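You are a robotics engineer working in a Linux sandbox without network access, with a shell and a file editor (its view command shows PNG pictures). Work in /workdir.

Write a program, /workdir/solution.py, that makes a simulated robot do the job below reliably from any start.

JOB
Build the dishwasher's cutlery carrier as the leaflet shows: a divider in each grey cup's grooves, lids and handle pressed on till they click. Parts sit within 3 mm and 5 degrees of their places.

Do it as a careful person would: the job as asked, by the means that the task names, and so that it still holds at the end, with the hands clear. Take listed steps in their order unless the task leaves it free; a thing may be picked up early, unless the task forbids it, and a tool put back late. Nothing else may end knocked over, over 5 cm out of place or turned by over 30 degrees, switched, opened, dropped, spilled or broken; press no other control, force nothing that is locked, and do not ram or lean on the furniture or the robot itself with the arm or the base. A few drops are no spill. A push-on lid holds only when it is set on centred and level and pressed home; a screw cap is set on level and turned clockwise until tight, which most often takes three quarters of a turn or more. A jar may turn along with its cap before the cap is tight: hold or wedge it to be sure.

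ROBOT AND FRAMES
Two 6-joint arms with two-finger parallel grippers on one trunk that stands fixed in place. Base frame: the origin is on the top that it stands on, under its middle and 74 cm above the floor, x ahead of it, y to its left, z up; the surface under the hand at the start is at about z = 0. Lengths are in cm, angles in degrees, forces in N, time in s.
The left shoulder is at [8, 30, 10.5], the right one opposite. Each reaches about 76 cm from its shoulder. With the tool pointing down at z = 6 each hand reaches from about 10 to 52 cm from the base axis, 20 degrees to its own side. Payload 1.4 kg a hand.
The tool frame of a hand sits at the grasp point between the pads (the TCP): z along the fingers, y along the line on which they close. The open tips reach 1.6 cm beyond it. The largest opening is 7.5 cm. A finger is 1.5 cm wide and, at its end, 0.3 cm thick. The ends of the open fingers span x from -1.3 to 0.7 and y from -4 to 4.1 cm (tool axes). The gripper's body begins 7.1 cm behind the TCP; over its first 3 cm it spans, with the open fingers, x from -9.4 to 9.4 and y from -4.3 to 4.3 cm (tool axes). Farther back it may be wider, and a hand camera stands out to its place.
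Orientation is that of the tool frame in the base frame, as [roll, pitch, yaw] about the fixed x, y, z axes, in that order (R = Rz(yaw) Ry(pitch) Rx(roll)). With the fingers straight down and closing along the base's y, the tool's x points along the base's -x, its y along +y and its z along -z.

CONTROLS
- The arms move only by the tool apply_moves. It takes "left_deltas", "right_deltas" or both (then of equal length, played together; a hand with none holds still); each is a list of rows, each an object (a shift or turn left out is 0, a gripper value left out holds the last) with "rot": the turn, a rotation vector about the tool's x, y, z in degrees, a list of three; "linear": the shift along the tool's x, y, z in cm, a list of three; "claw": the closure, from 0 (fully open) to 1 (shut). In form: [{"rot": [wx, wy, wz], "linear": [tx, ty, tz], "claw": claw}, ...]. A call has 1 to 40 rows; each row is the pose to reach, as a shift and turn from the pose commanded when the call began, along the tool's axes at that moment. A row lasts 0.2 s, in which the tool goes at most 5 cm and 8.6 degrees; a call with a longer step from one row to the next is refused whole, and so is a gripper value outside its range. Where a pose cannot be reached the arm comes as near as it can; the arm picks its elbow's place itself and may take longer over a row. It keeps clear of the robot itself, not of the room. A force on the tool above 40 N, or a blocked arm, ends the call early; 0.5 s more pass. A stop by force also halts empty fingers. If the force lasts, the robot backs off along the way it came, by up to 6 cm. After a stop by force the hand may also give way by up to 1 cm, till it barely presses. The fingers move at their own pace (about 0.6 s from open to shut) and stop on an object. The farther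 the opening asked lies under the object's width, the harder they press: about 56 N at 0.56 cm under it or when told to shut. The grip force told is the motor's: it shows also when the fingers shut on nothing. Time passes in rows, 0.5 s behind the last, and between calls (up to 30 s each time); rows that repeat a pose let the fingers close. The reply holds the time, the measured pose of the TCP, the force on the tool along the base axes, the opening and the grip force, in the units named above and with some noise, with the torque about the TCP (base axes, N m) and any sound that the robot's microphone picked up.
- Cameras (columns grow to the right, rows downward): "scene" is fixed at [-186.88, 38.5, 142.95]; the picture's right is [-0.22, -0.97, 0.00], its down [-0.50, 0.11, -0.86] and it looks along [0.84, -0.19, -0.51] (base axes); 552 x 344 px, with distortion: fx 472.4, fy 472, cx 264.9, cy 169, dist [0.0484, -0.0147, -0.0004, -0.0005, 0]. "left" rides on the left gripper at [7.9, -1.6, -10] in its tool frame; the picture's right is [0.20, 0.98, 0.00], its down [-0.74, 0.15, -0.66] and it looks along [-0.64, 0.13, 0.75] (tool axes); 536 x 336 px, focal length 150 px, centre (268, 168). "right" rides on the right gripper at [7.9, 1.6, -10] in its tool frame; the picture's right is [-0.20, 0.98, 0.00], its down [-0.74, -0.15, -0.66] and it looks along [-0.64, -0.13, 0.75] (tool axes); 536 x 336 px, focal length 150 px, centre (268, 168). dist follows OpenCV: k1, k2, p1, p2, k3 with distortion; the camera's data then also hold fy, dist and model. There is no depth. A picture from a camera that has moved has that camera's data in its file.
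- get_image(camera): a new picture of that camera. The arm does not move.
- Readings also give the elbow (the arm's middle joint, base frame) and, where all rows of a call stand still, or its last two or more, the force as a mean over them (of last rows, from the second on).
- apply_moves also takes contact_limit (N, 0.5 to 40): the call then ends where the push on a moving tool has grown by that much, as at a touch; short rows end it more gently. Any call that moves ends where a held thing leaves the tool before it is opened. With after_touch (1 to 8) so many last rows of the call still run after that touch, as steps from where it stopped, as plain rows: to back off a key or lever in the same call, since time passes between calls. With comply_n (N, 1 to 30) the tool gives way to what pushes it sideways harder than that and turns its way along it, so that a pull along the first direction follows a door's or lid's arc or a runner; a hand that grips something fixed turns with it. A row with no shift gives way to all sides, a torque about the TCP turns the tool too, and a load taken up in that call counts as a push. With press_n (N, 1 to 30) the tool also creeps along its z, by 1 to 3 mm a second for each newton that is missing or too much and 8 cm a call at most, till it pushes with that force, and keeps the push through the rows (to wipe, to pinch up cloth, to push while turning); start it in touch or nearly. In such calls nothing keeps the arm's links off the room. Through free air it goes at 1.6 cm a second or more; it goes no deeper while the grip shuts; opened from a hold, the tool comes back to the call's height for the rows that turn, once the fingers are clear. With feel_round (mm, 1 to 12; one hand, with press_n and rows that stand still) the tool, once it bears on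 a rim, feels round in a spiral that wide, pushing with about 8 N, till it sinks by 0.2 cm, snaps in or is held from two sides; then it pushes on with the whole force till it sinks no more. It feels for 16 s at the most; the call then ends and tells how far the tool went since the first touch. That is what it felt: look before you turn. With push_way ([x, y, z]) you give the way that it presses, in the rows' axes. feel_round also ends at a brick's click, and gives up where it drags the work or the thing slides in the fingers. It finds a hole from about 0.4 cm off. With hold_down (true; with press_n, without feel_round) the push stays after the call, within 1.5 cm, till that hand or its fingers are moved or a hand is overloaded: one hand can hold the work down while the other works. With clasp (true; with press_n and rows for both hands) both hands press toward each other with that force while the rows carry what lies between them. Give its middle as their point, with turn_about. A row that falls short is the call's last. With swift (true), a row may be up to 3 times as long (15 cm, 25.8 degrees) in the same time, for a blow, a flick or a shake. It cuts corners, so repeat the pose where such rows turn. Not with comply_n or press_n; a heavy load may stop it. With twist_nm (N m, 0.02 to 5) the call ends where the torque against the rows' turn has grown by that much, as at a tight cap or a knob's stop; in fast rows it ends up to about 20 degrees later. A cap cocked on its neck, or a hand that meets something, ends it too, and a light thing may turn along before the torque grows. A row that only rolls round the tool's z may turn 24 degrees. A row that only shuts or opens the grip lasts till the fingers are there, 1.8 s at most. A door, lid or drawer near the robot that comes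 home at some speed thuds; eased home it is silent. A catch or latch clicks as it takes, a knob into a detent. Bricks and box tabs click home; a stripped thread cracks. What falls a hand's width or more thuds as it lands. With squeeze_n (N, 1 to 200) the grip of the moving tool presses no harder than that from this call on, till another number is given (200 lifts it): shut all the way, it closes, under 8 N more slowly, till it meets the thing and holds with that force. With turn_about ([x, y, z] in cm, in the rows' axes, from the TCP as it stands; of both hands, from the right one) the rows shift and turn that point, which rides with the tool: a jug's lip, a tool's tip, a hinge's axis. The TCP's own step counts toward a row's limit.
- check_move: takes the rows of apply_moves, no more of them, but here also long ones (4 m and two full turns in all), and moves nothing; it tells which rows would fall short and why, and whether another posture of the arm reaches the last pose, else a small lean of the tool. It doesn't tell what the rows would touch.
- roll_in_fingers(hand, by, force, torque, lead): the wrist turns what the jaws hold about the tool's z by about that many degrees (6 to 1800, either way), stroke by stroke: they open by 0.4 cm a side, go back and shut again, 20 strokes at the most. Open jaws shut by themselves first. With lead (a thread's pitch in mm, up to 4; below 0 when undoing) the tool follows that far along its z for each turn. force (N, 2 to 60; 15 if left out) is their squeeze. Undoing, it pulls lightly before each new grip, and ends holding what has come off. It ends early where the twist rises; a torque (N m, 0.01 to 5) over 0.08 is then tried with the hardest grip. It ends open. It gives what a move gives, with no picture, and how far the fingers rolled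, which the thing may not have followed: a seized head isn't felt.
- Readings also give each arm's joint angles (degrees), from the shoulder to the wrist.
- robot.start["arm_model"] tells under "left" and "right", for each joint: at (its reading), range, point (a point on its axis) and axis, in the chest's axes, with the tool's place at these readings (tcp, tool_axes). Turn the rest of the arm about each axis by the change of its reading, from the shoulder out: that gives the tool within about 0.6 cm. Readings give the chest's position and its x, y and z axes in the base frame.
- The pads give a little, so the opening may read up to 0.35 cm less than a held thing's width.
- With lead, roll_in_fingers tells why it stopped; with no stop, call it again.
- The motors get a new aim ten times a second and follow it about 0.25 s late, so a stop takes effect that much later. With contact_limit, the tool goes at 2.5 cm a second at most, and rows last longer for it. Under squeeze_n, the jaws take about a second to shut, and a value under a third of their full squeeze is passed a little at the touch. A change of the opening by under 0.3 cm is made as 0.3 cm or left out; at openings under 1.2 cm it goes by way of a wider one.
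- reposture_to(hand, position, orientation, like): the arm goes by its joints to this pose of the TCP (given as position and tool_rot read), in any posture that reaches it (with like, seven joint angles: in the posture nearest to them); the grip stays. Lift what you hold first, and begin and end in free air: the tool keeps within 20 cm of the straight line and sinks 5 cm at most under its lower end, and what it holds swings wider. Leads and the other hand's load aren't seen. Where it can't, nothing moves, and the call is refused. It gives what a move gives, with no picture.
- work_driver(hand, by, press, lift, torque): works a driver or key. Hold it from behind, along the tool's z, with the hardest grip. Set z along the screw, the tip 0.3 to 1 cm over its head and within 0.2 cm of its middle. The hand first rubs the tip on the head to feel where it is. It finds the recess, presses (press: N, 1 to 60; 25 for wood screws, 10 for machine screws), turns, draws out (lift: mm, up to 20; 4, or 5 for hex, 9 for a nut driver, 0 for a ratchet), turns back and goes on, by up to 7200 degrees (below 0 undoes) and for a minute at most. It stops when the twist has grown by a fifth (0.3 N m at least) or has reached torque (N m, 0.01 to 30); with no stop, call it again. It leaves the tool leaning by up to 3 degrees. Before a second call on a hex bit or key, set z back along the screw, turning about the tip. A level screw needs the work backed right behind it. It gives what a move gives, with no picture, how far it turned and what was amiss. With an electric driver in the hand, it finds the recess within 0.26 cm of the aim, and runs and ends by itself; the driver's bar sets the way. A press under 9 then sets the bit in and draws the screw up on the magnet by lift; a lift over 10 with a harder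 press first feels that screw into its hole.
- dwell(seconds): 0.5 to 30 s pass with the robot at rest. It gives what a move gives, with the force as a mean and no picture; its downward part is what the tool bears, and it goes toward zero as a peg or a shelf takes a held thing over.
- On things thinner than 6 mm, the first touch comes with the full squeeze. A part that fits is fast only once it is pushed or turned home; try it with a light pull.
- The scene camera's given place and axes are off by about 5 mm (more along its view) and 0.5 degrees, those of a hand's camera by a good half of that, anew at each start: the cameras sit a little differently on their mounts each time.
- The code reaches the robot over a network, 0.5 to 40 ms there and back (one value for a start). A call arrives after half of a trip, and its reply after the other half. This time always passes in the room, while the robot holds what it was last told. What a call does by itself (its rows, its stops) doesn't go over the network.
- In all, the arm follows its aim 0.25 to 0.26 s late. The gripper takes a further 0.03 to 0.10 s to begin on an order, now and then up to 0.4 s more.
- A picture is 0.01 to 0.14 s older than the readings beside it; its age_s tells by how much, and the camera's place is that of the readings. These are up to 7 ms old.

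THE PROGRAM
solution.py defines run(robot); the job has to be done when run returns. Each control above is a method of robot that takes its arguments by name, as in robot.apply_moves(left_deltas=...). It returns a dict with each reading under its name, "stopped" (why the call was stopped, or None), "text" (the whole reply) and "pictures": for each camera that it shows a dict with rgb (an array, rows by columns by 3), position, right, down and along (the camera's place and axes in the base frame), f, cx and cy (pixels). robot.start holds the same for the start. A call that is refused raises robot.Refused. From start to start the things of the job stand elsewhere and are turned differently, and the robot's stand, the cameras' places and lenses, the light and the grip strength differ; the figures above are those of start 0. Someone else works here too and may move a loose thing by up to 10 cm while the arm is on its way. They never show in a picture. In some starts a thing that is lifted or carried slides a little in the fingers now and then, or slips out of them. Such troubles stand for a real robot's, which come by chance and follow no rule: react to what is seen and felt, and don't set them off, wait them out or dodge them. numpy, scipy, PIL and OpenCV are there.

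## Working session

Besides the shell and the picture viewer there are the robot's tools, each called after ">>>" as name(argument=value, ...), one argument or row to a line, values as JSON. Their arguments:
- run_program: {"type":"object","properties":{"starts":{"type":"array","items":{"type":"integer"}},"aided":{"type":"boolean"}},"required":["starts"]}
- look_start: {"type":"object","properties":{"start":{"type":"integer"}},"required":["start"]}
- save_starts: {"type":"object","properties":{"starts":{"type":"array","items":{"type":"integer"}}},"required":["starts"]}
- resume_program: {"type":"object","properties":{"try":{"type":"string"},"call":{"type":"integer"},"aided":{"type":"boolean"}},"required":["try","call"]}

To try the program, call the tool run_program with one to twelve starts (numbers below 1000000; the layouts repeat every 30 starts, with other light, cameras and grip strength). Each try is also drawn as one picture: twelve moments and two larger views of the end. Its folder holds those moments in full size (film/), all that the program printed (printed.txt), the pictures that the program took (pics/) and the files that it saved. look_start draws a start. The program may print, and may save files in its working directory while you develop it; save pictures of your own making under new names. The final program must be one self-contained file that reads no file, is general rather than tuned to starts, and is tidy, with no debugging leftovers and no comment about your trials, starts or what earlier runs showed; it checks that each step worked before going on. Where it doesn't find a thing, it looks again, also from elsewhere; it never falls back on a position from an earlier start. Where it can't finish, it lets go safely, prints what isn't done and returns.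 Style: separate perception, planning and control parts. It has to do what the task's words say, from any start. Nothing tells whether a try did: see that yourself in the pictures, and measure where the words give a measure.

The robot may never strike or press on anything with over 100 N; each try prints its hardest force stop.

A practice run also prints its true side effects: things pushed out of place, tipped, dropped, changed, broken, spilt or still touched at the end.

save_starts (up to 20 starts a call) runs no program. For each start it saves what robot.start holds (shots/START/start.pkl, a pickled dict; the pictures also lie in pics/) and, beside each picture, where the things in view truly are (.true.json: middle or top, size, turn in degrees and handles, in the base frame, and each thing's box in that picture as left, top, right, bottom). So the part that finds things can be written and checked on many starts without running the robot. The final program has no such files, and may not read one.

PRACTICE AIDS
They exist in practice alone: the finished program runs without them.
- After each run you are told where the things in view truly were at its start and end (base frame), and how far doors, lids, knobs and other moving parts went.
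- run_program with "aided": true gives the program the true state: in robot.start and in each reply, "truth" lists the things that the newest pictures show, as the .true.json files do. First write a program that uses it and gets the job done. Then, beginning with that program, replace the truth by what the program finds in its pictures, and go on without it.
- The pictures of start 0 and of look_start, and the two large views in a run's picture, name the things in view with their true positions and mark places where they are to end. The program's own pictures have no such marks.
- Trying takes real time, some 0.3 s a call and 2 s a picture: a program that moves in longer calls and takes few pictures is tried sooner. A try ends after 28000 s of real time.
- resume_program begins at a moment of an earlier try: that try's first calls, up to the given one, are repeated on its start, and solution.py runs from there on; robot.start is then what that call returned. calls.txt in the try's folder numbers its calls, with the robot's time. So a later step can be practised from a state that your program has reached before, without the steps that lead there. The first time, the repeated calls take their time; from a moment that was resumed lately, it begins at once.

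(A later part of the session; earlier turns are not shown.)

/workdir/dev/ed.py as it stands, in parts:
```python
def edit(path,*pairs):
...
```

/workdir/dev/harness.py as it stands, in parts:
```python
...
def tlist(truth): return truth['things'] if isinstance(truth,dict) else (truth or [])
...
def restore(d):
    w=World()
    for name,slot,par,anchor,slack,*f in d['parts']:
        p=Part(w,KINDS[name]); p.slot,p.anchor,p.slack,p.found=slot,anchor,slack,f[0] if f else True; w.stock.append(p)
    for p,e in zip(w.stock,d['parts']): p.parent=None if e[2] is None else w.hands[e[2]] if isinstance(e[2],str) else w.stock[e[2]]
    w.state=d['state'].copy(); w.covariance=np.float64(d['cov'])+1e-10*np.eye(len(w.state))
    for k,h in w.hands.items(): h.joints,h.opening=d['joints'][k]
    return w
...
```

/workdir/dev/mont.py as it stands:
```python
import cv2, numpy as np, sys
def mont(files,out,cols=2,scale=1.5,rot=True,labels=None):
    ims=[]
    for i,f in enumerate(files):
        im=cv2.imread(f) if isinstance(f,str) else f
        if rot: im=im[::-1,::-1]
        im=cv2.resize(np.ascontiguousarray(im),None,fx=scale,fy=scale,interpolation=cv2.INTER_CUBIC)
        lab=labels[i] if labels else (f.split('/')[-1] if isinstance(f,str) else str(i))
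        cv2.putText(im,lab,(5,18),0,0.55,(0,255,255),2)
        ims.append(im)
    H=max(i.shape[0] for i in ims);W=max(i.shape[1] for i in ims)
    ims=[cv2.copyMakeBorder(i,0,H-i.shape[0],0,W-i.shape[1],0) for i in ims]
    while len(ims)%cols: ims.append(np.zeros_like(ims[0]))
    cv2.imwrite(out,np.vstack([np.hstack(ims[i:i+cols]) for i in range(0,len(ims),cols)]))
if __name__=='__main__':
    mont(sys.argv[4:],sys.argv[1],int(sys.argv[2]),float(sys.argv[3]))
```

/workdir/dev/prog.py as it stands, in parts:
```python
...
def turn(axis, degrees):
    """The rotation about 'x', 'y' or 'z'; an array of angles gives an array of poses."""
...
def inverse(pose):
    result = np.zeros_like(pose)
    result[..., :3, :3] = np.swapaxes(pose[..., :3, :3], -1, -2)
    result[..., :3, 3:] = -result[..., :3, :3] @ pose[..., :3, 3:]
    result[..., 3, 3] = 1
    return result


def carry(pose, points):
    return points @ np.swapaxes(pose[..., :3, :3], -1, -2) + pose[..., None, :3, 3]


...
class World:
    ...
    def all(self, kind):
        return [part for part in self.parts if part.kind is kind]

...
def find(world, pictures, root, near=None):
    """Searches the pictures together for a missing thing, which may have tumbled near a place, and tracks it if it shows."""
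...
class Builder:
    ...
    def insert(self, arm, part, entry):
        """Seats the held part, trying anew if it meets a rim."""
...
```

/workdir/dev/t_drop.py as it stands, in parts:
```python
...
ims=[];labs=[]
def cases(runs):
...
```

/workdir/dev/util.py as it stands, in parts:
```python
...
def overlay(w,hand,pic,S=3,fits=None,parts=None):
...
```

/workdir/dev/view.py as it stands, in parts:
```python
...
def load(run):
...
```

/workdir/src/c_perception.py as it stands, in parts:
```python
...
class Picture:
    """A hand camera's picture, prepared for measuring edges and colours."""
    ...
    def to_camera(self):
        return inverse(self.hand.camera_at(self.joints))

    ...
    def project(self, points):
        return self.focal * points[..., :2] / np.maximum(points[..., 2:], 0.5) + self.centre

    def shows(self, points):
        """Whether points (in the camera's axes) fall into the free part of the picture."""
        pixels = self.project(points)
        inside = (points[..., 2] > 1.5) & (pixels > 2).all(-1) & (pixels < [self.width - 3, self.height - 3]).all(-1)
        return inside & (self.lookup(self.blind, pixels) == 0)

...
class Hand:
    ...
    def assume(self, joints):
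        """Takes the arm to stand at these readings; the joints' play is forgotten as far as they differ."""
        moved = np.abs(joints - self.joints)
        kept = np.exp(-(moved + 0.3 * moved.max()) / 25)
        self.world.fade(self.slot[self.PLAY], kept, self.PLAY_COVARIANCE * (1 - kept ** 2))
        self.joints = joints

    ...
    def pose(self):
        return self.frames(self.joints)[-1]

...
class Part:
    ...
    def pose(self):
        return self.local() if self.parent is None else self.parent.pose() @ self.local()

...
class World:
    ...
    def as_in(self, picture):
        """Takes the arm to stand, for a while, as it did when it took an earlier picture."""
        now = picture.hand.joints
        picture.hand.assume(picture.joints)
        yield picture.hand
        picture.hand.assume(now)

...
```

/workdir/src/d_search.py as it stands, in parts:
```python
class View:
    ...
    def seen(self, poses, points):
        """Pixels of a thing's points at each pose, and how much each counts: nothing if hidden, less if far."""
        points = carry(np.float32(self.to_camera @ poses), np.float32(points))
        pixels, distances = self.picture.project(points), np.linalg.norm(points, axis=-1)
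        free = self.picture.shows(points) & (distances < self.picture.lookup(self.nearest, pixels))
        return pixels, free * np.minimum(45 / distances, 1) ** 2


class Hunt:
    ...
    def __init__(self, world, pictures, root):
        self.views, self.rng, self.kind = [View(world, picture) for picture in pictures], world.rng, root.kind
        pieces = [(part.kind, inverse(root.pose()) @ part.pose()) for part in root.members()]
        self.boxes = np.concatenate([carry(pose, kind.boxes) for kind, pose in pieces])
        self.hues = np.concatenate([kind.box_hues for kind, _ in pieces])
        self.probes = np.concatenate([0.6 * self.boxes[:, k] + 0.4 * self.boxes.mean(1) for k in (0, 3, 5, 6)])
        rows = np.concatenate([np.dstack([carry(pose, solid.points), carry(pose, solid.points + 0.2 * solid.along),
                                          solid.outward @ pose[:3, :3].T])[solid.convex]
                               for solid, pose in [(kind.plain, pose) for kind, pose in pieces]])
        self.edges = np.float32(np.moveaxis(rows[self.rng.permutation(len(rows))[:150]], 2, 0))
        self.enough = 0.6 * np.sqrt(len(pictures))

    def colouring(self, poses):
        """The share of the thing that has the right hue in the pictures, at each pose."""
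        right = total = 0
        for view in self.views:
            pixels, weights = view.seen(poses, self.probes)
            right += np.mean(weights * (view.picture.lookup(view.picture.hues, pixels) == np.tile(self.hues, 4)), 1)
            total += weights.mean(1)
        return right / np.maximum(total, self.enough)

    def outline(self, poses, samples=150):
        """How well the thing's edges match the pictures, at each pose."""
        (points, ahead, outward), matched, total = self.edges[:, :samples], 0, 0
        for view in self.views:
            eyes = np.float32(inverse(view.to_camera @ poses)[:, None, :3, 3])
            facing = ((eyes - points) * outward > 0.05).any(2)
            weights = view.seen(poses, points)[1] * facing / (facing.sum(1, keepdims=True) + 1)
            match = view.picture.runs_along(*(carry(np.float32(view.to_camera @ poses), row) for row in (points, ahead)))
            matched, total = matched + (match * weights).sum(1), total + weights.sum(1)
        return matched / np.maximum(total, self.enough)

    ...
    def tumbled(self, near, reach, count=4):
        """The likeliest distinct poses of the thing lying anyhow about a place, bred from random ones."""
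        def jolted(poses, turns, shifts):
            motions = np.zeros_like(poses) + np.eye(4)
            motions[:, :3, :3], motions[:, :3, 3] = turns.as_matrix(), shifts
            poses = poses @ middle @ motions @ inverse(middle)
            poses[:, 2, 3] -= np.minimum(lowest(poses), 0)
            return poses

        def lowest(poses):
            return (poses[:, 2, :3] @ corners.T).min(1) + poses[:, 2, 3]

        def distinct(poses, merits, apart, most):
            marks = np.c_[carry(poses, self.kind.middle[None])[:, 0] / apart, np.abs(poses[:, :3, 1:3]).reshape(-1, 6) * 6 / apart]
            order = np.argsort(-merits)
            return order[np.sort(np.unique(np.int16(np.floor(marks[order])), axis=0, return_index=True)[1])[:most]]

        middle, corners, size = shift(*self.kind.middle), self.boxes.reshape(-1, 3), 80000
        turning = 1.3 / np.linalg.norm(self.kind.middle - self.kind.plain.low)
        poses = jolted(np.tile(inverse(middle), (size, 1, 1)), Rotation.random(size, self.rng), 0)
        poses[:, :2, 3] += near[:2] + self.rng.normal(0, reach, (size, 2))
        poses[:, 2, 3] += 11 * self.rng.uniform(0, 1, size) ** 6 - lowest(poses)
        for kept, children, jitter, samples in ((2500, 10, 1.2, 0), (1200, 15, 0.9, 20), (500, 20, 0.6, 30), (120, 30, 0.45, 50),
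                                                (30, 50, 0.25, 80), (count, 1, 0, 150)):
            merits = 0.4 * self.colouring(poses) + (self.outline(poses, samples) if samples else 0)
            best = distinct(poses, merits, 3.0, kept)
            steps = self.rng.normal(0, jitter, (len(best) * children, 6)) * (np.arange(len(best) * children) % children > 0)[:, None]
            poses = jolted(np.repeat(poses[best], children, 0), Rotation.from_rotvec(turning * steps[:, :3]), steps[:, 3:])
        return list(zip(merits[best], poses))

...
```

```bash
cd /workdir/dev; cat harness.py drops.py t_drop.py build.py; cat ../solution.py
```

```text
"""development harness: logs every call, can seed the world from the truth, checkpoints for resume"""
from util import *
import prog, json, traceback
from layouts import things
class Tap:
    def __init__(s,robot): s.r=robot; s.start=robot.start; s.Refused=robot.Refused; s.n=0; s.t=robot.start.get('t',0); s.last=None; s.truth=robot.start.get('truth')
    def __getattr__(s,name):
        f=getattr(s.r,name)
        def g(**kw):
            s.n+=1; rep=f(**kw); s.last=rep
            if 't' in rep: s.t=rep['t']
            if 'truth' in rep and rep['truth']:
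                s.truth=rep['truth']
                for t in tlist(s.truth):
                    TRUTH[:]=[o for o in TRUTH if not (o['name']==t['name'] and np.linalg.norm(np.subtract(o['centre'],t['centre']))<3)]+[t]
            if name!='get_image':
                side='left' if 'left_deltas' in kw else 'right'
                extra=[l for l in rep['text'].split('\n') if not l.startswith(('t:','left_','right_','chest')) and 'joints allow' not in l]
                rows=kw.get(side+'_deltas',[])
                if CFG.get('calls'): out(f"   #{s.n} t={s.t:.1f} {side[0]} rows={len(rows)}",{k:v for k,v in kw.items() if 'deltas' not in k},np.array(rep[side+'_position']),'F',np.array(rep[side+'_wrist_force']),'w',rep[side+'_grip_width'],' | '.join(extra)[:300])
                LOG.append(dict(kind='move',n=s.n,kw=kw,rep={k:v for k,v in rep.items() if k!='pictures'}))
            return rep
        return g
TRUTH=[]; LOG=[]; CFG={}; FILE=[None]
def out(*a):
    if FILE[0] is None: FILE[0]=open('trace.txt','w')
    print(*[('%.2f'%x if isinstance(x,float) else x) for x in a],file=FILE[0],flush=True)
def flush(): save()
def startno(): return int(os.getcwd().split('start')[-1].split('_')[0])
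def tlist(truth): return truth['things'] if isinstance(truth,dict) else (truth or [])
def truth_of(part,truth):
    c=carry(part.pose(),((part.kind.fine.low+part.kind.fine.high)/2)[None])[0]
    T=[t for t in tlist(truth) if KIND.get(t['name']) is part.kind]
    if not T: return None,c
    t=min(T,key=lambda t:np.linalg.norm(t['centre']-c)); return t,c
def pname(p): return p.kind.name.replace(' ','_')+str([q for q in p.world.stock if q.kind is p.kind].index(p))
def snapshot(w): return dict(state=w.state.copy(),cov=np.float32(w.covariance),joints={k:(h.joints,h.opening) for k,h in w.hands.items()},
    parts=[(p.kind.name,p.slot,None if p.parent is None else p.parent.side if isinstance(p.parent,Hand) else w.stock.index(p.parent),p.anchor,p.slack,p.found) for p in w.stock])
KINDS={k.name:k for k in vars(prog).values() if isinstance(k,Kind)}
def restore(d):
    w=World()
    for name,slot,par,anchor,slack,*f in d['parts']:
        p=Part(w,KINDS[name]); p.slot,p.anchor,p.slack,p.found=slot,anchor,slack,f[0] if f else True; w.stock.append(p)
    for p,e in zip(w.stock,d['parts']): p.parent=None if e[2] is None else w.hands[e[2]] if isinstance(e[2],str) else w.stock[e[2]]
    w.state=d['state'].copy(); w.covariance=np.float64(d['cov'])+1e-10*np.eye(len(w.state))
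    for k,h in w.hands.items(): h.joints,h.opening=d['joints'][k]
    return w
def patch(tap):
    pic0=Arm.picture; track0=World.track
    def picture(s):
        p=pic0(s); k=sum(e['kind']=='pic' for e in LOG); p.k=k
        LOG.append(dict(kind='pic',k=k,n=tap.n,t=tap.t,h=s.side,pic={a:b for a,b in tap.last['pictures'][s.side].items() if a!='rgb'},truth=tap.last.get('truth'),before=snapshot(s.world),tag=''))
        return p
    def track(s,hand,pic,wanted=(),**kw):
        T0=hand.pose(); A0={p:(p.anchor,p.local()) for p in s.stock}; fits=track0(s,hand,pic,wanted,**kw)
        for p in s.stock:
            if p.anchor is not A0[p][0]: out('  SLIP',pname(p),to_twist(inverse(A0[p][1])@p.local())*[1,1,1,57,57,57])
        e=[e for e in LOG if e['kind']=='pic'][pic.k]; e['after']=snapshot(s); e['after']['cov']=None; e['wanted']=[s.stock.index(p) for p in wanted]
        txt=''
        for p in wanted:
            f=fits[p]; txt+=f" {pname(p)}:{f.score:.2f}/{f.size:.0f}/{f.share:.2f}{'' if f.good() else ' BAD'}{' SHIFTED' if getattr(f,'shifted',0) else ''}"
            t,c=truth_of(p,e['truth'])
            if t and CFG.get('err',1): txt+=f" e={c-t['centre']} {((heading(p.pose())-t['yaw']+90)%180-90):.1f} tilt {np.degrees(np.arccos(min(1,p.pose()[2,2]))):.1f}/{t['tilt']}"
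        out(f"  pic{pic.k} #{tap.n} t={tap.t:.1f} {hand.side[0]} jump %.2f %.2f"%gap(T0,hand.pose()),txt,'others',' '.join('%.2f'%f.score+(f'!{pname(p)}/{f.size:.0f}/{f.share:.1f}' if f.score<.36 and f.size>40 and f.share>.5 else '') for p,f in fits.items() if p not in wanted))
        return fits
    Arm.picture=picture; World.track=track
    find0=prog.find
    def find(w,pics,root):
        t0=time.process_time(); ok=find0(w,pics,root); t,c=truth_of(root,TRUTH) if ok else (None,None)
        out('  find',pname(root),ok,len(pics),'pics',['%.2f'%r[0] for r in w.log],root.pose()[:2,3],'%.0f'%heading(root.pose()),'err',(c-t['centre'])[:2] if t else '-','%.0fs'%(time.process_time()-t0)); return ok
    prog.find=find
    adv0=Builder.advance
    def advance(b):
        seat=b.next_seat() if b.frame.found else None
        if seat and seat.kind.name in CFG.get('ck',()) and seat.kind.name not in CFG.setdefault('done',[]): CFG['done'].append(seat.kind.name); checkpoint(b,tap,seat.kind.name)
        return adv0(b)
    Builder.advance=advance
    Builder.note=lambda s,*a: out(f'[{tap.t:.1f} #{tap.n}]',*a)
class Pk(pickle.Pickler):
    def persistent_id(s,o): return ('kind',o.name) if isinstance(o,Kind) else ('tap',) if isinstance(o,Tap) else None
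def checkpoint(b,tap,tag=''):
    with open(f'ck_{tap.n}.pkl','wb') as f: Pk(f).dump(b)
    out('CHECKPOINT',tap.n,tag)
def load_checkpoint(path,tap):
    u=pickle.Unpickler(open(path,'rb')); u.persistent_load=lambda i: KINDS[i[1]] if i[0]=='kind' else tap
    return u.load()
def seed(w,s,noise=.3):
    rng=np.random.default_rng(0)
    for t in things(s%30):
        if t['name'] in KIND and t['name']!='divider': w.add(KIND[t['name']],None,tpose(t)@on_table(*rng.normal(0,noise,2),rng.normal(0,3*noise)),spread(.4,.4,.02,.05,.05,2),LOOSE)
    D=[t for t in things(s%30) if t['name']=='divider']
    if not w.all(DIVIDER_STAND): w.add(DIVIDER_STAND,None,on_table(*np.mean([t['centre'][:2] for t in D],0),D[0]['yaw']),spread(.4,.4,.02,.05,.05,2),LOOSE)
    for k in (-1,0,1): w.add(DIVIDER,w.all(DIVIDER_STAND)[0],shift(k*DIVIDER_PITCH,0,STAND_FLOOR),spread(.08,.05,.02,1,.3,.5))
    if not w.all(HANDLE_STAND): w.add(HANDLE_STAND,None,shift(0,0,-1.2)@w.all(HANDLE)[0].pose(),spread(.4,.4,.02,.05,.05,2),LOOSE)
    w.all(HANDLE)[0].put(w.all(HANDLE_STAND)[0],shift(0,0,STAND_FLOOR),spread(.1,.1,.02,1,.1,.4))
def save():
    pickle.dump(LOG,open('log.pkl','wb'))
def guarded(f,robot):
    tap=Tap(robot); patch(tap); t0=time.time()
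    try: f(tap)
    except Exception: out(traceback.format_exc()); print(traceback.format_exc()[-600:])
    finally: save(); print('calls',tap.n,'sim',tap.t,'real %.0f cpu %.0f'%(time.time()-t0,time.process_time()))
"""practice only: lets a carried part go on purpose, to exercise the recovery"""
from harness import *
ARMED=[]   # (kind, fraction)
def install():
    play0=Arm.play
    def play(s,postures,opening=None,**o):
        part=s.world.load(s.hand)
        if part and ARMED and ARMED[0][0] is part.kind and len(postures)>8 and opening is None and not o:
            k=max(1,int(ARMED.pop(0)[1]*len(postures))); postures=list(postures)
            out('DROP',part.kind.name,k,len(postures))
            apply0=s.robot.apply_moves
            def apply(**kw):
                rows=kw[s.side+'_deltas']; del rows[k+4:]; rows[min(k,len(rows))-1]['claw']=float(max(0,1-(s.hand.opening+.7)/7.5))
                apply0(**kw); return apply0(**{s.side+'_deltas':[{'claw':1.0}]})
            class R:
                Refused=s.robot.Refused; apply_moves=staticmethod(apply)
            real=s.robot; s.robot=R
            try: return play0(s,postures[:k+4])
            finally: s.robot=real
        return play0(s,postures,opening,**o)
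    Arm.play=play
def collect(robot):
    install(); rng=np.random.default_rng(startno()); b=Builder(robot); b.survey(); w=b.world
    for kind in (DIVIDER,GREY_CUP,BLUE_LID,DIVIDER,HANDLE):
        try:
            movers=[Mover(w,p) for p in w.all(kind)]; m=min(movers,key=lambda m:m.taking.min()); part=m.part
            goals=[Place(raised(b.frame.pose()@shift(x,0,0)@turn('z',a),4 if kind in (GREY_CUP,HANDLE) else 9)) for x in (-6,0,6) for a in (0,180)]
            step=m.direct(goals)
            if step.cost==np.inf: out('no step',kind.name); continue
            arm=b.use(step.hand); b.take(arm,part,step.grip); ARMED[:]=[(kind,rng.uniform(0,1)**1.5*.8)]
            arm.travel(arm.joints_for(raised(step.place.pose,3)@inverse(part.local())))
        except Setback as e: out('SETBACK',e)
        if part.found: continue
        c=carry(part.pose(),part.kind.middle[None])[0]*[1,1,0]; targets=c+CUBE*[8,8,2.5]+[0,0,2.5]; first=sum(e['kind']=='pic' for e in LOG)
        arm.set_opening(OPEN); arm.picture(); t0=time.process_time()
        for a in (0,120,240):
            d=turn('z',a)[:3,:3]@[.6,0,.8]
            for j in best_views(w,arm.latest,targets,d)[::15]:
                try: arm.travel(j); arm.look(); break
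                except Setback as e: out('SETBACK',e)
        LOG.append(dict(kind='drop',part=w.stock.index(part),pics=list(range(first+1,sum(e['kind']=='pic' for e in LOG))),world=snapshot(w),truth=robot.truth))
        out('VIEWS',kind.name,LOG[-1]['pics'],c,'%.1fs'%(time.process_time()-t0),[(t['centre'],t['tilt']) for t in tlist(robot.truth) if KIND.get(t['name']) is kind])
from view import *
ims=[];labs=[]
def cases(runs):
    for run in runs:
        P=load(run); L=pickle.load(open(f'/workdir/runs/{run}/log.pkl','rb'))
        for n,d in enumerate(e for e in L if e['kind']=='drop'):
            w=restore(d['world']); pics=[]
            for i in d['pics']:
                e=P[i]; h=w.hands[e['h']]; j,h.opening=e['before']['joints'][e['h']]; h.assume(j); pics.append(Picture(e['pic'],h))
            part=w.stock[d['part']]; known=[carry(p.pose(),p.kind.middle[None])[0] for p in w.all(part.kind)]
            T=[t for t in tlist(d['truth']) if KIND.get(t['name']) is part.kind]
            yield run,n,w,part,pics,T,known
if __name__=='__main__':
  for run,n,w,part,pics,T,known in cases(['016_start'+s for s in sys.argv[1].split(',')]):
    if len(sys.argv)>2 and part.kind.name not in sys.argv[2].split(','): continue
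    T=[t for t in T if all(np.linalg.norm(k-t['centre'])>2.5 for k in known)] or T
    near=np.array(T[-1]['centre'])+np.random.default_rng(n).normal(0,4,3)
    t0=time.process_time(); ok=find(w,pics,part,near); dt=time.process_time()-t0
    def err(pose):
        c=carry(pose,part.kind.middle[None])[0]; t=min(T,key=lambda t:np.linalg.norm(c-t['centre'])); return np.linalg.norm(c-t['centre']),np.degrees(np.arccos(np.clip(pose[2,2],-1,1))),t['tilt']
    print(run[9:],n,part.kind.name,ok,'%.0fs'%dt,'e %.1f tilt %.0f/%d'%err(part.pose()),'|',' '.join('%.2f(%.1f)'%(r[0],err(r[1])[0]) for r in w.log),np.round(max(w.log,key=lambda r:r[0])[2],2),flush=True)
import glob
def build(out='/workdir/dev/prog.py'):
    open(out,'w').write(''.join(open(f).read() for f in sorted(glob.glob('/workdir/src/*.py'))).rstrip()+'\n')
if __name__=='__main__': build()
import sys; sys.path.insert(0,'/workdir/dev')
from drops import *
CFG['calls']=1
def run(robot): guarded(collect,robot)
```

```bash
cd /workdir/dev; cp -r ../src src_v6; cat view.py util.py | head -80; (time python3 t_drop.py 0,5,9,12 > /tmp/d1.txt) 2>&1 | grep real & (python3 t_drop.py 17,23,26,28 > /tmp/d2.txt); wait; cat /tmp/d1.txt /tmp/d2.txt
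```

```text
"""view.py RUN 'indices' [cols] [scale] [crop x0,y0,x1,y1] ; overlay of the tracked models"""
from harness import *
def load(run):
    import glob
    d=glob.glob(f'/workdir/runs/{run}')[0]
    P=[e for e in pickle.load(open(d+'/log.pkl','rb')) if e['kind']=='pic']
    F=sorted(glob.glob(d+'/pics/*.png'),key=lambda f:int(os.path.basename(f).split('_')[0]))[-len(P):]
    class Lazy(dict):
        def __missing__(s,k): return cv2.imread(s['file'])[...,::-1].copy()
    for e,f in zip(P,F): e['pic']=Lazy(e['pic'],file=f)
    return P
def world_of(e,which='after'):
    d=dict(e.get(which) or e['before'])
    if d['cov'] is None: d['cov']=np.eye(len(d['state']))
    return restore(d)
if __name__=='__main__':
    P=load(sys.argv[1]); idx=eval(sys.argv[2]); cols=int(sys.argv[3]) if len(sys.argv)>3 else 2; S=int(sys.argv[4]) if len(sys.argv)>4 else 2
    crop=eval(sys.argv[5]) if len(sys.argv)>5 else None; mode=sys.argv[6] if len(sys.argv)>6 else 'o'
    ims=[];labs=[]
    for i in idx:
        e=P[i]; w=world_of(e); h=w.hands[e['h']]; pic=mkpic(h,e['pic'])
        for m in mode:
            im=overlay(w,h,pic,S) if m=='o' else cv2.resize(np.ascontiguousarray((255*(pic.rgb[...,::-1]/255.)**.8).astype(np.uint8)),None,fx=S,fy=S,interpolation=cv2.INTER_CUBIC)
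            if crop: im=im[crop[1]*S:crop[3]*S,crop[0]*S:crop[2]*S]
            ims.append(im); labs.append(f"{i} t={e['t']}")
    mont(ims,'/workdir/dev/m.png',cols,1,rot=False,labels=labs)
import os; os.environ['OMP_NUM_THREADS']='1'; os.environ['OPENBLAS_NUM_THREADS']='1'
import sys,pickle,time,numpy as np,cv2
sys.path.insert(0,'/workdir/dev')
from prog import *
from mont import mont
np.set_printoptions(precision=2,suppress=True,linewidth=200)
KIND={'cutlery cup':GREY_CUP,'small-parts cup':GREEN_CUP,'slotted lid':BLUE_LID,'mesh lid':GREEN_LID,'divider':DIVIDER,'carrier frame':FRAME,'carrier handle':HANDLE,'divider stand':DIVIDER_STAND,'handle stand':HANDLE_STAND}
def tpose(t): return shift(*t['centre'][:2],t['foot_top_z'][0])@turn('z',t['yaw'])
def overlay(w,hand,pic,S=3,fits=None,parts=None):
    im=cv2.resize(np.ascontiguousarray((255*(pic.rgb[...,::-1]/255.)**.8).astype(np.uint8)),None,fx=S,fy=S,interpolation=cv2.INTER_CUBIC)
    sc=w.poses_in(hand)
    for p,T in sc.items():
        if parts and p not in parts: continue
        e=Edges.in_view(pic,p.kind.fine,T,[(k.kind.plain,v) for k,v in sc.items() if k is not p],2000)
        for u,v in (pic.project(carry(T,e.points))+.5)*S-.5: cv2.circle(im,(int(u*8),int(v*8)),6,(0,255,255) if p.parent is hand else (0,0,255),-1,cv2.LINE_AA,3)
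    c,_=cv2.findContours(cv2.resize(pic.blind,None,fx=S,fy=S),cv2.RETR_LIST,cv2.CHAIN_APPROX_SIMPLE); cv2.drawContours(im,c,-1,(0,255,0),1)
    return im
def mkpic(hand,shot):
    return Picture(shot,hand)
real	1m30.995s
0 0 divider True 4s e 0.3 tilt 92/88 | 0.00(18.9) 0.18(13.2) 0.19(13.7) 0.77(0.4) 0.77(0.3) 0.32(19.6) 0.00(12.8) [0.92 1.03 0.99 0.93]
0 1 grey cup True 6s e 0.3 tilt 0/0 | 0.54(0.3) 0.21(28.4) 0.16(29.4) 0.20(27.4) 0.17(27.2) 0.42(0.4) 0.18(26.3) [0.64 0.93 0.99 0.86]
0 2 slotted lid True 4s e 0.4 tilt 0/0 | 0.65(0.5) 0.14(2.1) 0.17(2.1) 0.33(0.6) 0.36(0.5) 0.22(14.3) 0.34(0.6) [0.84 0.85 0.73 1.  ]
0 3 divider True 4s e 9.9 tilt 93/88 | 0.22(10.7) 0.19(12.4) 0.21(8.9) 0.00(27.5) 0.25(10.5) 0.00(26.1) 0.00(23.0) [0.6  0.8  0.78 0.48]
0 4 handle True 6s e 3.3 tilt 105/90 | 0.01(14.9) 0.00(24.0) 0.00(24.0) 0.13(5.0) 0.23(3.6) 0.23(3.4) 0.12(5.2) [0.51 0.67 0.75 0.79]
5 0 divider True 4s e 17.4 tilt 91/68 | 0.08(29.8) 0.21(28.8) 0.12(22.6) 0.69(17.4) 0.47(18.0) 0.67(18.5) 0.52(23.8) [0.87 0.98 0.83 0.94]
5 1 grey cup False 6s e 6.8 tilt 80/90 | 0.12(2.6) 0.18(2.4) 0.09(43.7) 0.08(6.9) 0.07(6.8) 0.07(13.1) 0.08(6.8) [0.44 0.6  0.88 0.53]
5 2 slotted lid True 5s e 1.3 tilt 0/0 | 0.57(1.3) 0.59(1.3) 0.15(3.8) 0.51(1.3) 0.51(1.3) 0.12(16.2) 0.23(16.2) [0.79 0.84 0.72 1.  ]
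5 3 divider True 4s e 1.0 tilt 89/91 | 0.18(9.6) 0.00(19.6) 0.26(21.3) 0.66(1.0) 0.68(1.1) 0.00(38.7) 0.00(41.6) [0.91 1.04 0.96 0.77]
5 4 handle True 7s e 1.3 tilt 0/7 | 0.03(20.0) 0.03(18.2) 0.15(1.9) 0.24(1.3) 0.09(23.3) 0.12(22.7) [0.61 0.78 0.77 0.46]
9 0 divider True 4s e 17.9 tilt 66/77 | 0.11(25.0) 0.73(17.9) 0.71(17.7) 0.71(14.9) 0.65(15.4) [0.87 1.01 0.93 0.96]
9 1 grey cup True 6s e 0.3 tilt 0/0 | 0.72(0.3) 0.26(2.5) 0.08(47.1) 0.27(27.2) 0.62(0.3) 0.30(27.8) 0.62(0.3) [0.8  0.94 0.99 0.94]
9 2 slotted lid True 5s e 0.8 tilt 0/0 | 0.64(0.8) 0.20(2.7) 0.13(2.9) 0.53(0.9) 0.54(0.9) 0.24(18.9) 0.18(18.0) [0.82 0.87 0.72 0.99]
9 3 divider True 4s e 26.6 tilt 0/82 | 0.20(32.1) 0.26(27.1) 0.32(26.6) 0.00(27.0) 0.00(26.2) 0.00(26.8) 0.00(24.3) [0.57 0.85 0.99 0.5 ]
9 4 handle True 6s e 1.2 tilt 9/0 | 0.08(6.0) 0.08(10.7) 0.12(8.1) 0.20(0.6) 0.24(1.8) 0.04(1.7) 0.06(1.6) [0.49 0.61 0.9  0.95]
12 0 grey cup True 7s e 0.3 tilt 0/0 | 0.63(0.4) 0.53(0.7) 0.11(49.9) 0.52(0.3) 0.43(0.4) 0.29(0.3) 0.48(0.3) [0.82 0.95 1.   0.71]
12 1 slotted lid True 4s e 0.3 tilt 34/32 | 0.00(22.0) 0.49(0.3) 0.53(0.3) 0.53(0.3) 0.54(0.3) [0.78 0.84 0.78 0.98]
17 0 divider True 4s e 26.8 tilt 102/77 | 0.11(39.3) 0.17(19.1) 0.15(17.5) 0.13(25.4) 0.21(26.7) 0.18(26.8) 0.20(27.4) [0.81 0.89 0.86 0.07]
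17 1 grey cup True 6s e 0.7 tilt 0/0 | 0.74(0.7) 0.33(1.8) 0.11(37.3) 0.43(0.9) 0.32(0.9) 0.47(0.9) 0.52(0.9) [0.82 0.96 0.96 0.9 ]
17 2 slotted lid True 5s e 0.6 tilt 0/0 | 0.61(0.7) 0.23(54.6) 0.27(55.3) 0.28(15.6) 0.24(16.7) 0.28(15.7) 0.16(1.6) [0.83 0.87 0.68 0.99]
17 3 divider True 4s e 16.8 tilt 121/90 | 0.18(47.2) 0.18(43.2) 0.25(33.8) 0.29(42.2) 0.29(42.0) 0.37(16.8) 0.31(18.6) [0.87 0.99 0.68 0.43]
17 4 handle False 6s e 8.4 tilt 62/6 | 0.12(11.8) 0.13(16.7) 0.00(2.8) 0.18(2.8) 0.09(1.1) 0.05(8.8) 0.11(8.7) [0.4  0.66 0.83 0.72]
23 0 divider True 4s e 17.9 tilt 71/90 | 0.00(45.1) 0.00(42.1) 0.11(22.7) 0.23(20.4) 0.24(17.9) 0.23(21.0) 0.21(24.6) [0.95 0.95 0.95 0.02]
23 1 grey cup True 6s e 0.4 tilt 91/90 | 0.08(14.9) 0.11(2.5) 0.10(19.8) 0.41(0.4) 0.35(0.4) 0.12(23.7) 0.13(21.7) [0.68 0.89 0.98 0.72]
23 2 slotted lid True 5s e 0.4 tilt 0/0 | 0.52(0.4) 0.15(1.8) 0.17(2.2) 0.36(0.7) 0.46(0.7) 0.40(0.8) 0.39(0.9) [0.66 0.83 0.76 0.99]
23 3 divider True 5s e 28.8 tilt 144/5 | 0.00(28.7) 0.17(28.8) 0.12(36.6) 0.38(28.8) 0.32(26.2) 0.23(28.6) 0.23(28.9) [0.82 1.06 0.9  0.29]
23 4 handle True 6s e 0.5 tilt 93/92 | 0.00(21.3) 0.00(16.3) 0.00(24.2) 0.11(8.1) 0.12(0.9) 0.22(0.5) 0.07(1.2) [0.57 0.58 0.75 0.73]
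26 0 grey cup True 7s e 0.8 tilt 0/0 | 0.45(0.9) 0.15(3.1) 0.18(2.7) 0.32(1.1) 0.20(0.6) 0.12(15.2) 0.17(15.5) [0.57 0.92 0.97 0.78]
26 1 slotted lid True 4s e 1.6 tilt 0/0 | 0.53(1.7) 0.24(35.0) 0.14(2.3) 0.45(1.7) 0.18(1.8) 0.18(12.8) 0.00(14.3) [0.66 0.88 0.73 0.99]
28 0 grey cup True 6s e 0.5 tilt 0/0 | 0.61(0.5) 0.10(29.5) 0.21(1.9) 0.20(15.5) 0.17(16.0) 0.21(16.0) 0.18(15.1) [0.7  0.92 0.98 0.9 ]
28 1 slotted lid True 5s e 0.8 tilt 0/12 | 0.39(0.9) 0.28(0.8) 0.18(22.2) 0.19(0.7) 0.19(0.8) [0.61 0.84 0.64 0.92]
28 2 handle True 6s e 1.0 tilt 85/83 | 0.01(16.6) 0.00(15.3) 0.00(20.0) 0.31(1.2) 0.27(1.4) 0.18(4.2) 0.22(1.7) [0.61 0.84 0.75 0.64]
```

```bash
cd /workdir/dev; cat > v_drop.py <<'E'
from t_drop import *
want=eval(sys.argv[1]); ims=[];labs=[]
for run,n,w,part,pics,T,known in cases(['016_start%d'%s for s in sorted({s for s,_ in want})]):
    if (int(run[9:]),n) not in want: continue
    print(run,n,[(np.round(t['centre'],1).tolist(),t['tilt'],round(min([np.linalg.norm(k-t['centre']) for k in known] or [99]),1)) for t in T],'last',part.pose()[:3,3])
    T=[t for t in T if all(np.linalg.norm(k-t['centre'])>2.5 for k in known)] or T
    c=np.array(T[0]['centre'])
    def near(p):
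        q=carry(p.to_camera(),c[None]); return np.linalg.norm(q)+100*(1-p.shows(q)[0])
    for p in sorted(pics,key=near)[:2]:
        im=np.ascontiguousarray(np.uint8(p.rgb[...,::-1]))
        for t in T: cv2.circle(im,tuple(np.int32(p.project(carry(p.to_camera(),np.array([t['centre']])))[0]).tolist()),30,(0,0,255),1)
        u,v=np.int32(p.project(carry(p.to_camera(),c[None]))[0]); u=np.clip(u,90,446); v=np.clip(v,70,266)
        ims.append(im[v-70:v+70,u-90:u+90]); labs.append(f'{run[9:]}/{n}')
mont(ims,'/workdir/dev/m.png',6,1,rot=False,labels=labs)
E
python3 v_drop.py "[(0,3),(5,0),(9,0),(9,3),(17,0),(17,3),(23,0),(23,3),(5,1)]"
```

```text
016_start0 3 [([26.8, -32.7, 5.7], 0, np.float64(0.3)), ([34.6, -32.9, 5.7], 4, np.float64(7.5)), ([41.1, -17.9, 0.8], 88, np.float64(20.9))] last [ 34.66 -22.46   6.66]
016_start5 0 [([26.6, -33.5, 5.7], 0, np.float64(1.0)), ([28.1, -14.0, 1.8], 68, np.float64(20.1)), ([42.2, -33.7, 5.7], 3, np.float64(1.1))] last [24.23 -6.78 11.07]
016_start5 1 [([9.9, 11.0, 5.0], 0, np.float64(0.9)), ([47.8, -6.9, 4.5], 90, np.float64(39.3)), ([23.9, 23.8, 5.0], 0, np.float64(0.9))] last [30.15 -1.28 10.78]
016_start9 0 [([19.8, -37.7, 5.7], 0, np.float64(0.7)), ([31.0, -23.9, 1.6], 77, np.float64(15.9)), ([35.4, -38.7, 5.7], 0, np.float64(0.9))] last [ 22.6  -10.48  11.4 ]
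016_start9 3 [([19.8, -37.7, 5.7], 0, np.float64(0.7)), ([31.4, -23.9, 0.8], 84, np.float64(19.2)), ([31.0, -23.1, 1.0], 82, np.float64(19.5))] last [ 26.8  -13.21  10.46]
016_start17 0 [([17.8, -35.6, 5.7], 0, np.float64(0.8)), ([25.6, -35.7, 5.7], 0, np.float64(0.8)), ([19.6, -30.5, 2.3], 77, np.float64(6.5))] last [ 25.46 -11.46  10.78]
016_start17 3 [([17.8, -35.6, 5.7], 0, np.float64(0.9)), ([18.2, -32.2, 2.2], 90, np.float64(5.1)), ([19.6, -30.5, 2.3], 77, np.float64(6.5))] last [ 28.31 -25.65   7.69]
016_start23 0 [([21.5, -22.7, 5.7], 0, np.float64(0.6)), ([29.3, -23.0, 5.7], 0, np.float64(0.6)), ([29.4, -15.1, 2.6], 90, np.float64(8.2))] last [29.04 -4.48  9.41]
016_start23 3 [([21.5, -22.6, 5.7], 0, np.float64(0.3)), ([29.3, -23.3, 5.6], 5, np.float64(7.5)), ([29.4, -15.1, 2.6], 90, np.float64(11.0))] last [ 29.2  -16.86   6.84]
```

View /workdir/dev/m.png

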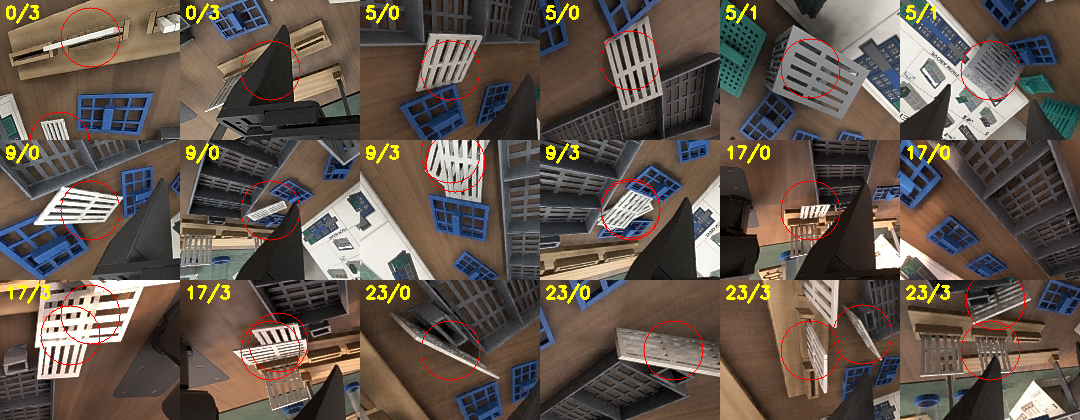

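```bash
cd /workdir/dev; cat > v_drop2.py <<'E'
from t_drop import *
want=eval(sys.argv[1]); ims=[];labs=[]
for run,n,w,part,pics,T,known in cases(['016_start%d'%s for s in sorted({s for s,_ in want})]):
    if (int(run[9:]),n) not in want: continue
    T=[t for t in T if all(np.linalg.norm(k-t['centre'])>2.5 for k in known)] or T
    near=np.array(T[-1]['centre'])+np.random.default_rng(n).normal(0,4,3)
    find(w,pics,part,near); print(run,n,carry(part.pose(),part.kind.middle[None]),T[-1]['centre'],[len(p.joints) for p in pics])
    for p in pics:
        with w.as_in(p) as h: ims.append(overlay(w,h,p,1,parts=[part])[:260,60:480]); labs.append(f'{run[9:]}/{n}')
mont(ims,'/workdir/dev/m.png',3,1,rot=False,labels=labs)
E
python3 v_drop2.py "[(5,0),(9,0)]"
```

```text
016_start5 0 [[43.42 -6.26  4.49]] [28.1, -14.0, 1.8] [6, 6, 6]
016_start9 0 [[ 43.25 -10.89   3.05]] [31.0, -23.9, 1.6] [6, 6, 6]
```

View /workdir/dev/m.png

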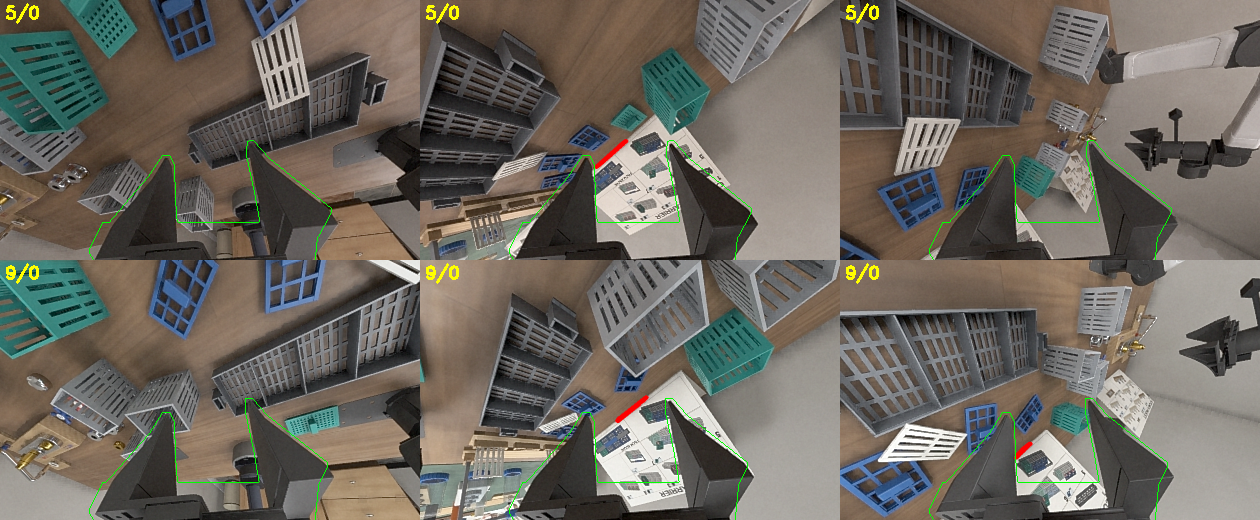

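```bash
cd /workdir/dev; cat > /tmp/e1.py <<'E'
import sys; sys.path.insert(0,'/workdir/dev')
from ed import edit
edit('src/d_search.py',
'''        self.enough = 0.6 * np.sqrt(len(pictures))
''','''        self.enough = 0.6 * np.sqrt(len(pictures))

    def breadth(self, view, poses):
        """How much a view tells at each pose: little if it shows the thing edge-on."""
        sightlines = inverse(view.to_camera @ poses)[:, :3, 3] - self.kind.middle
        faces = 1 / (self.kind.plain.high - self.kind.plain.low)
        return np.minimum(2.5 * np.abs(sightlines) @ faces / np.linalg.norm(sightlines, axis=1) / np.linalg.norm(faces), 1)[:, None]
''',
'''            pixels, weights = view.seen(poses, self.probes)
''','''            pixels, weights = view.seen(poses, self.probes)
            weights = weights * self.breadth(view, poses)
''',
'''            weights = view.seen(poses, points)[1] * facing / (facing.sum(1, keepdims=True) + 1)
''','''            weights = view.seen(poses, points)[1] * self.breadth(view, poses) * facing / (facing.sum(1, keepdims=True) + 1)
''',
'''        poses = jolted(np.tile(inverse(middle), (size, 1, 1)), Rotation.random(size, self.rng), 0)
''','''        faces = Rotation.from_euler("xy", [(0, 0), (180, 0), (90, 0), (0, 90)], degrees=True)[self.rng.integers(4, size=size)]
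        leans = Rotation.from_rotvec(self.rng.normal(0, 0.7, (size, 3)) * self.rng.uniform(0, 1, (size, 1)) ** 2)
        poses = jolted(turn("z", self.rng.uniform(0, 360, size)) @ inverse(middle), leans * faces, 0)
''')
E
cat ed.py | head -20; python3 /tmp/e1.py; python3 build.py
cat > t_drop.py <<'E'
from view import *
SKIP={(9,3),(17,3)}
def cases(runs):
    for run in runs:
        P=load(run); L=pickle.load(open(f'/workdir/runs/{run}/log.pkl','rb')); seen=[]
        for n,d in enumerate(e for e in L if e['kind']=='drop'):
            w=restore(d['world']); pics=[]
            for i in d['pics']:
                e=P[i]; h=w.hands[e['h']]; j,h.opening=e['before']['joints'][e['h']]; h.assume(j); pics.append(Picture(e['pic'],h))
            part=w.stock[d['part']]; known=[carry(p.pose(),p.kind.middle[None])[0] for p in w.all(part.kind)]
            T=[t for t in tlist(d['truth']) if KIND.get(t['name']) is part.kind]
            if (int(run[9:]),n) not in SKIP: yield run,n,w,part,pics,T,known
if __name__=='__main__':
  for run,n,w,part,pics,T,known in cases(['016_start'+s for s in sys.argv[1].split(',')]):
    if len(sys.argv)>2 and part.kind.name not in sys.argv[2].split(','): continue
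    T=[t for t in T if all(np.linalg.norm(k-t['centre'])>2.5 for k in known)] or T
    near=np.array(T[0]['centre'])+np.random.default_rng(n).normal(0,4,3)
    t0=time.process_time(); ok=find(w,pics,part,near); dt=time.process_time()-t0
    def err(pose):
        c=carry(pose,part.kind.middle[None])[0]; t=min(T,key=lambda t:np.linalg.norm(c-t['centre'])); return np.linalg.norm(c-t['centre']),np.degrees(np.arccos(np.clip(pose[2,2],-1,1))),t['tilt']
    good=[r for r in w.log if err(r[1])[0]<2]; bad=[r for r in w.log if err(r[1])[0]>=2]; best=lambda R: max(R,key=lambda r:r[0],default=(0,0,0))
    print(run[9:],n,part.kind.name[:6],'%.0fs'%dt,'e %.1f %.0f/%d'%err(part.pose()),'%.2f'%best(good)[0],np.round(best(good)[2],2),'false %.2f'%best(bad)[0],'' if best(good)[0]>best(bad)[0] else 'MISS',flush=True)
E
cat > td.sh <<'E'
python3 t_drop.py 0,5,9,12 $1 > /tmp/d1.txt & python3 t_drop.py 17,23,26,28 $1 > /tmp/d2.txt; wait; cat /tmp/d1.txt /tmp/d2.txt
E
bash td.sh
```

```text
def edit(path,*pairs):
    path='/workdir/'+path; s=open(path).read()
    for a,b in zip(pairs[::2],pairs[1::2]):
        if isinstance(a,tuple):
            assert s.count(a[0])==1,(path,'start',s.count(a[0]),a[0]); i=s.index(a[0]); j=s.index(a[1],i+1) if a[1] else len(s); s=s[:i]+b+s[j:]
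        else:
            assert s.count(a)==1,(path,s.count(a),a); s=s.replace(a,b)
    open(path,'w').write(s)
0 0 divide 5s e 0.3 88/88 0.78 [0.92 1.04 0.99 0.93] false 0.14 
0 1 grey c 7s e 0.3 0/0 0.53 [0.64 0.93 0.99 0.85] false 0.22 
0 2 slotte 5s e 0.4 0/0 0.66 [0.85 0.85 0.73 1.  ] false 0.11 
0 3 divide 4s e 25.2 77/4 0.00 0 false 0.29 MISS
0 4 handle 7s e 0.2 90/90 0.55 [0.78 0.92 0.89 0.86] false 0.01 
5 0 divide 4s e 1.1 112/68 0.53 [0.83 0.98 0.97 0.68] false 0.14 
5 1 grey c 7s e 2.2 0/90 0.20 [0.47 0.64 0.95 0.53] false 0.15 
5 2 slotte 5s e 1.3 0/0 0.59 [0.79 0.84 0.72 0.99] false 0.36 
5 3 divide 4s e 1.0 92/91 0.60 [0.83 0.99 0.98 0.79] false 0.25 
5 4 handle 6s e 1.3 1/7 0.24 [0.61 0.76 0.81 0.45] false 0.05 
9 0 divide 5s e 0.9 78/77 0.49 [0.79 1.   0.98 0.62] false 0.10 
9 1 grey c 7s e 0.3 0/0 0.72 [0.8  0.94 0.99 0.94] false 0.26 
9 2 slotte 5s e 0.8 0/0 0.64 [0.82 0.87 0.72 0.99] false 0.20 
9 4 handle 6s e 1.3 4/0 0.32 [0.62 0.62 0.81 0.95] false 0.10 
12 0 grey c 7s e 0.3 0/0 0.62 [0.82 0.95 1.   0.71] false 0.20 
12 1 slotte 5s e 0.3 34/32 0.55 [0.77 0.86 0.78 0.98] false 0.00 
17 0 divide 5s e 2.5 112/77 0.00 0 false 0.36 MISS
17 1 grey c 7s e 0.7 0/0 0.71 [0.79 0.96 0.96 0.9 ] false 0.10 
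17 2 slotte 5s e 0.6 0/0 0.61 [0.84 0.87 0.68 0.99] false 0.27 
17 4 handle 6s e 1.3 2/6 0.14 [0.56 0.69 0.4  0.77] false 0.12 
23 0 divide 4s e 19.4 68/90 0.00 0 false 0.15 MISS
23 1 grey c 6s e 0.4 92/90 0.40 [0.67 0.88 0.98 0.72] false 0.13 
23 2 slotte 5s e 0.4 0/0 0.53 [0.68 0.83 0.76 0.99] false 0.16 
23 3 divide 4s e 23.4 96/5 0.00 0 false 0.31 MISS
23 4 handle 6s e 0.5 92/92 0.21 [0.56 0.61 0.72 0.73] false 0.12 
26 0 grey c 7s e 0.8 0/0 0.43 [0.57 0.92 0.97 0.75] false 0.24 
26 1 slotte 5s e 1.6 0/0 0.53 [0.67 0.88 0.73 0.99] false 0.24 
28 0 grey c 6s e 0.5 0/0 0.60 [0.7  0.92 0.98 0.9 ] false 0.21 
28 1 slotte 5s e 0.8 13/12 0.46 [0.77 0.85 0.68 0.99] false 0.00 
28 2 handle 7s e 1.1 84/83 0.35 [0.63 0.88 0.79 0.64] false 0.01 
```

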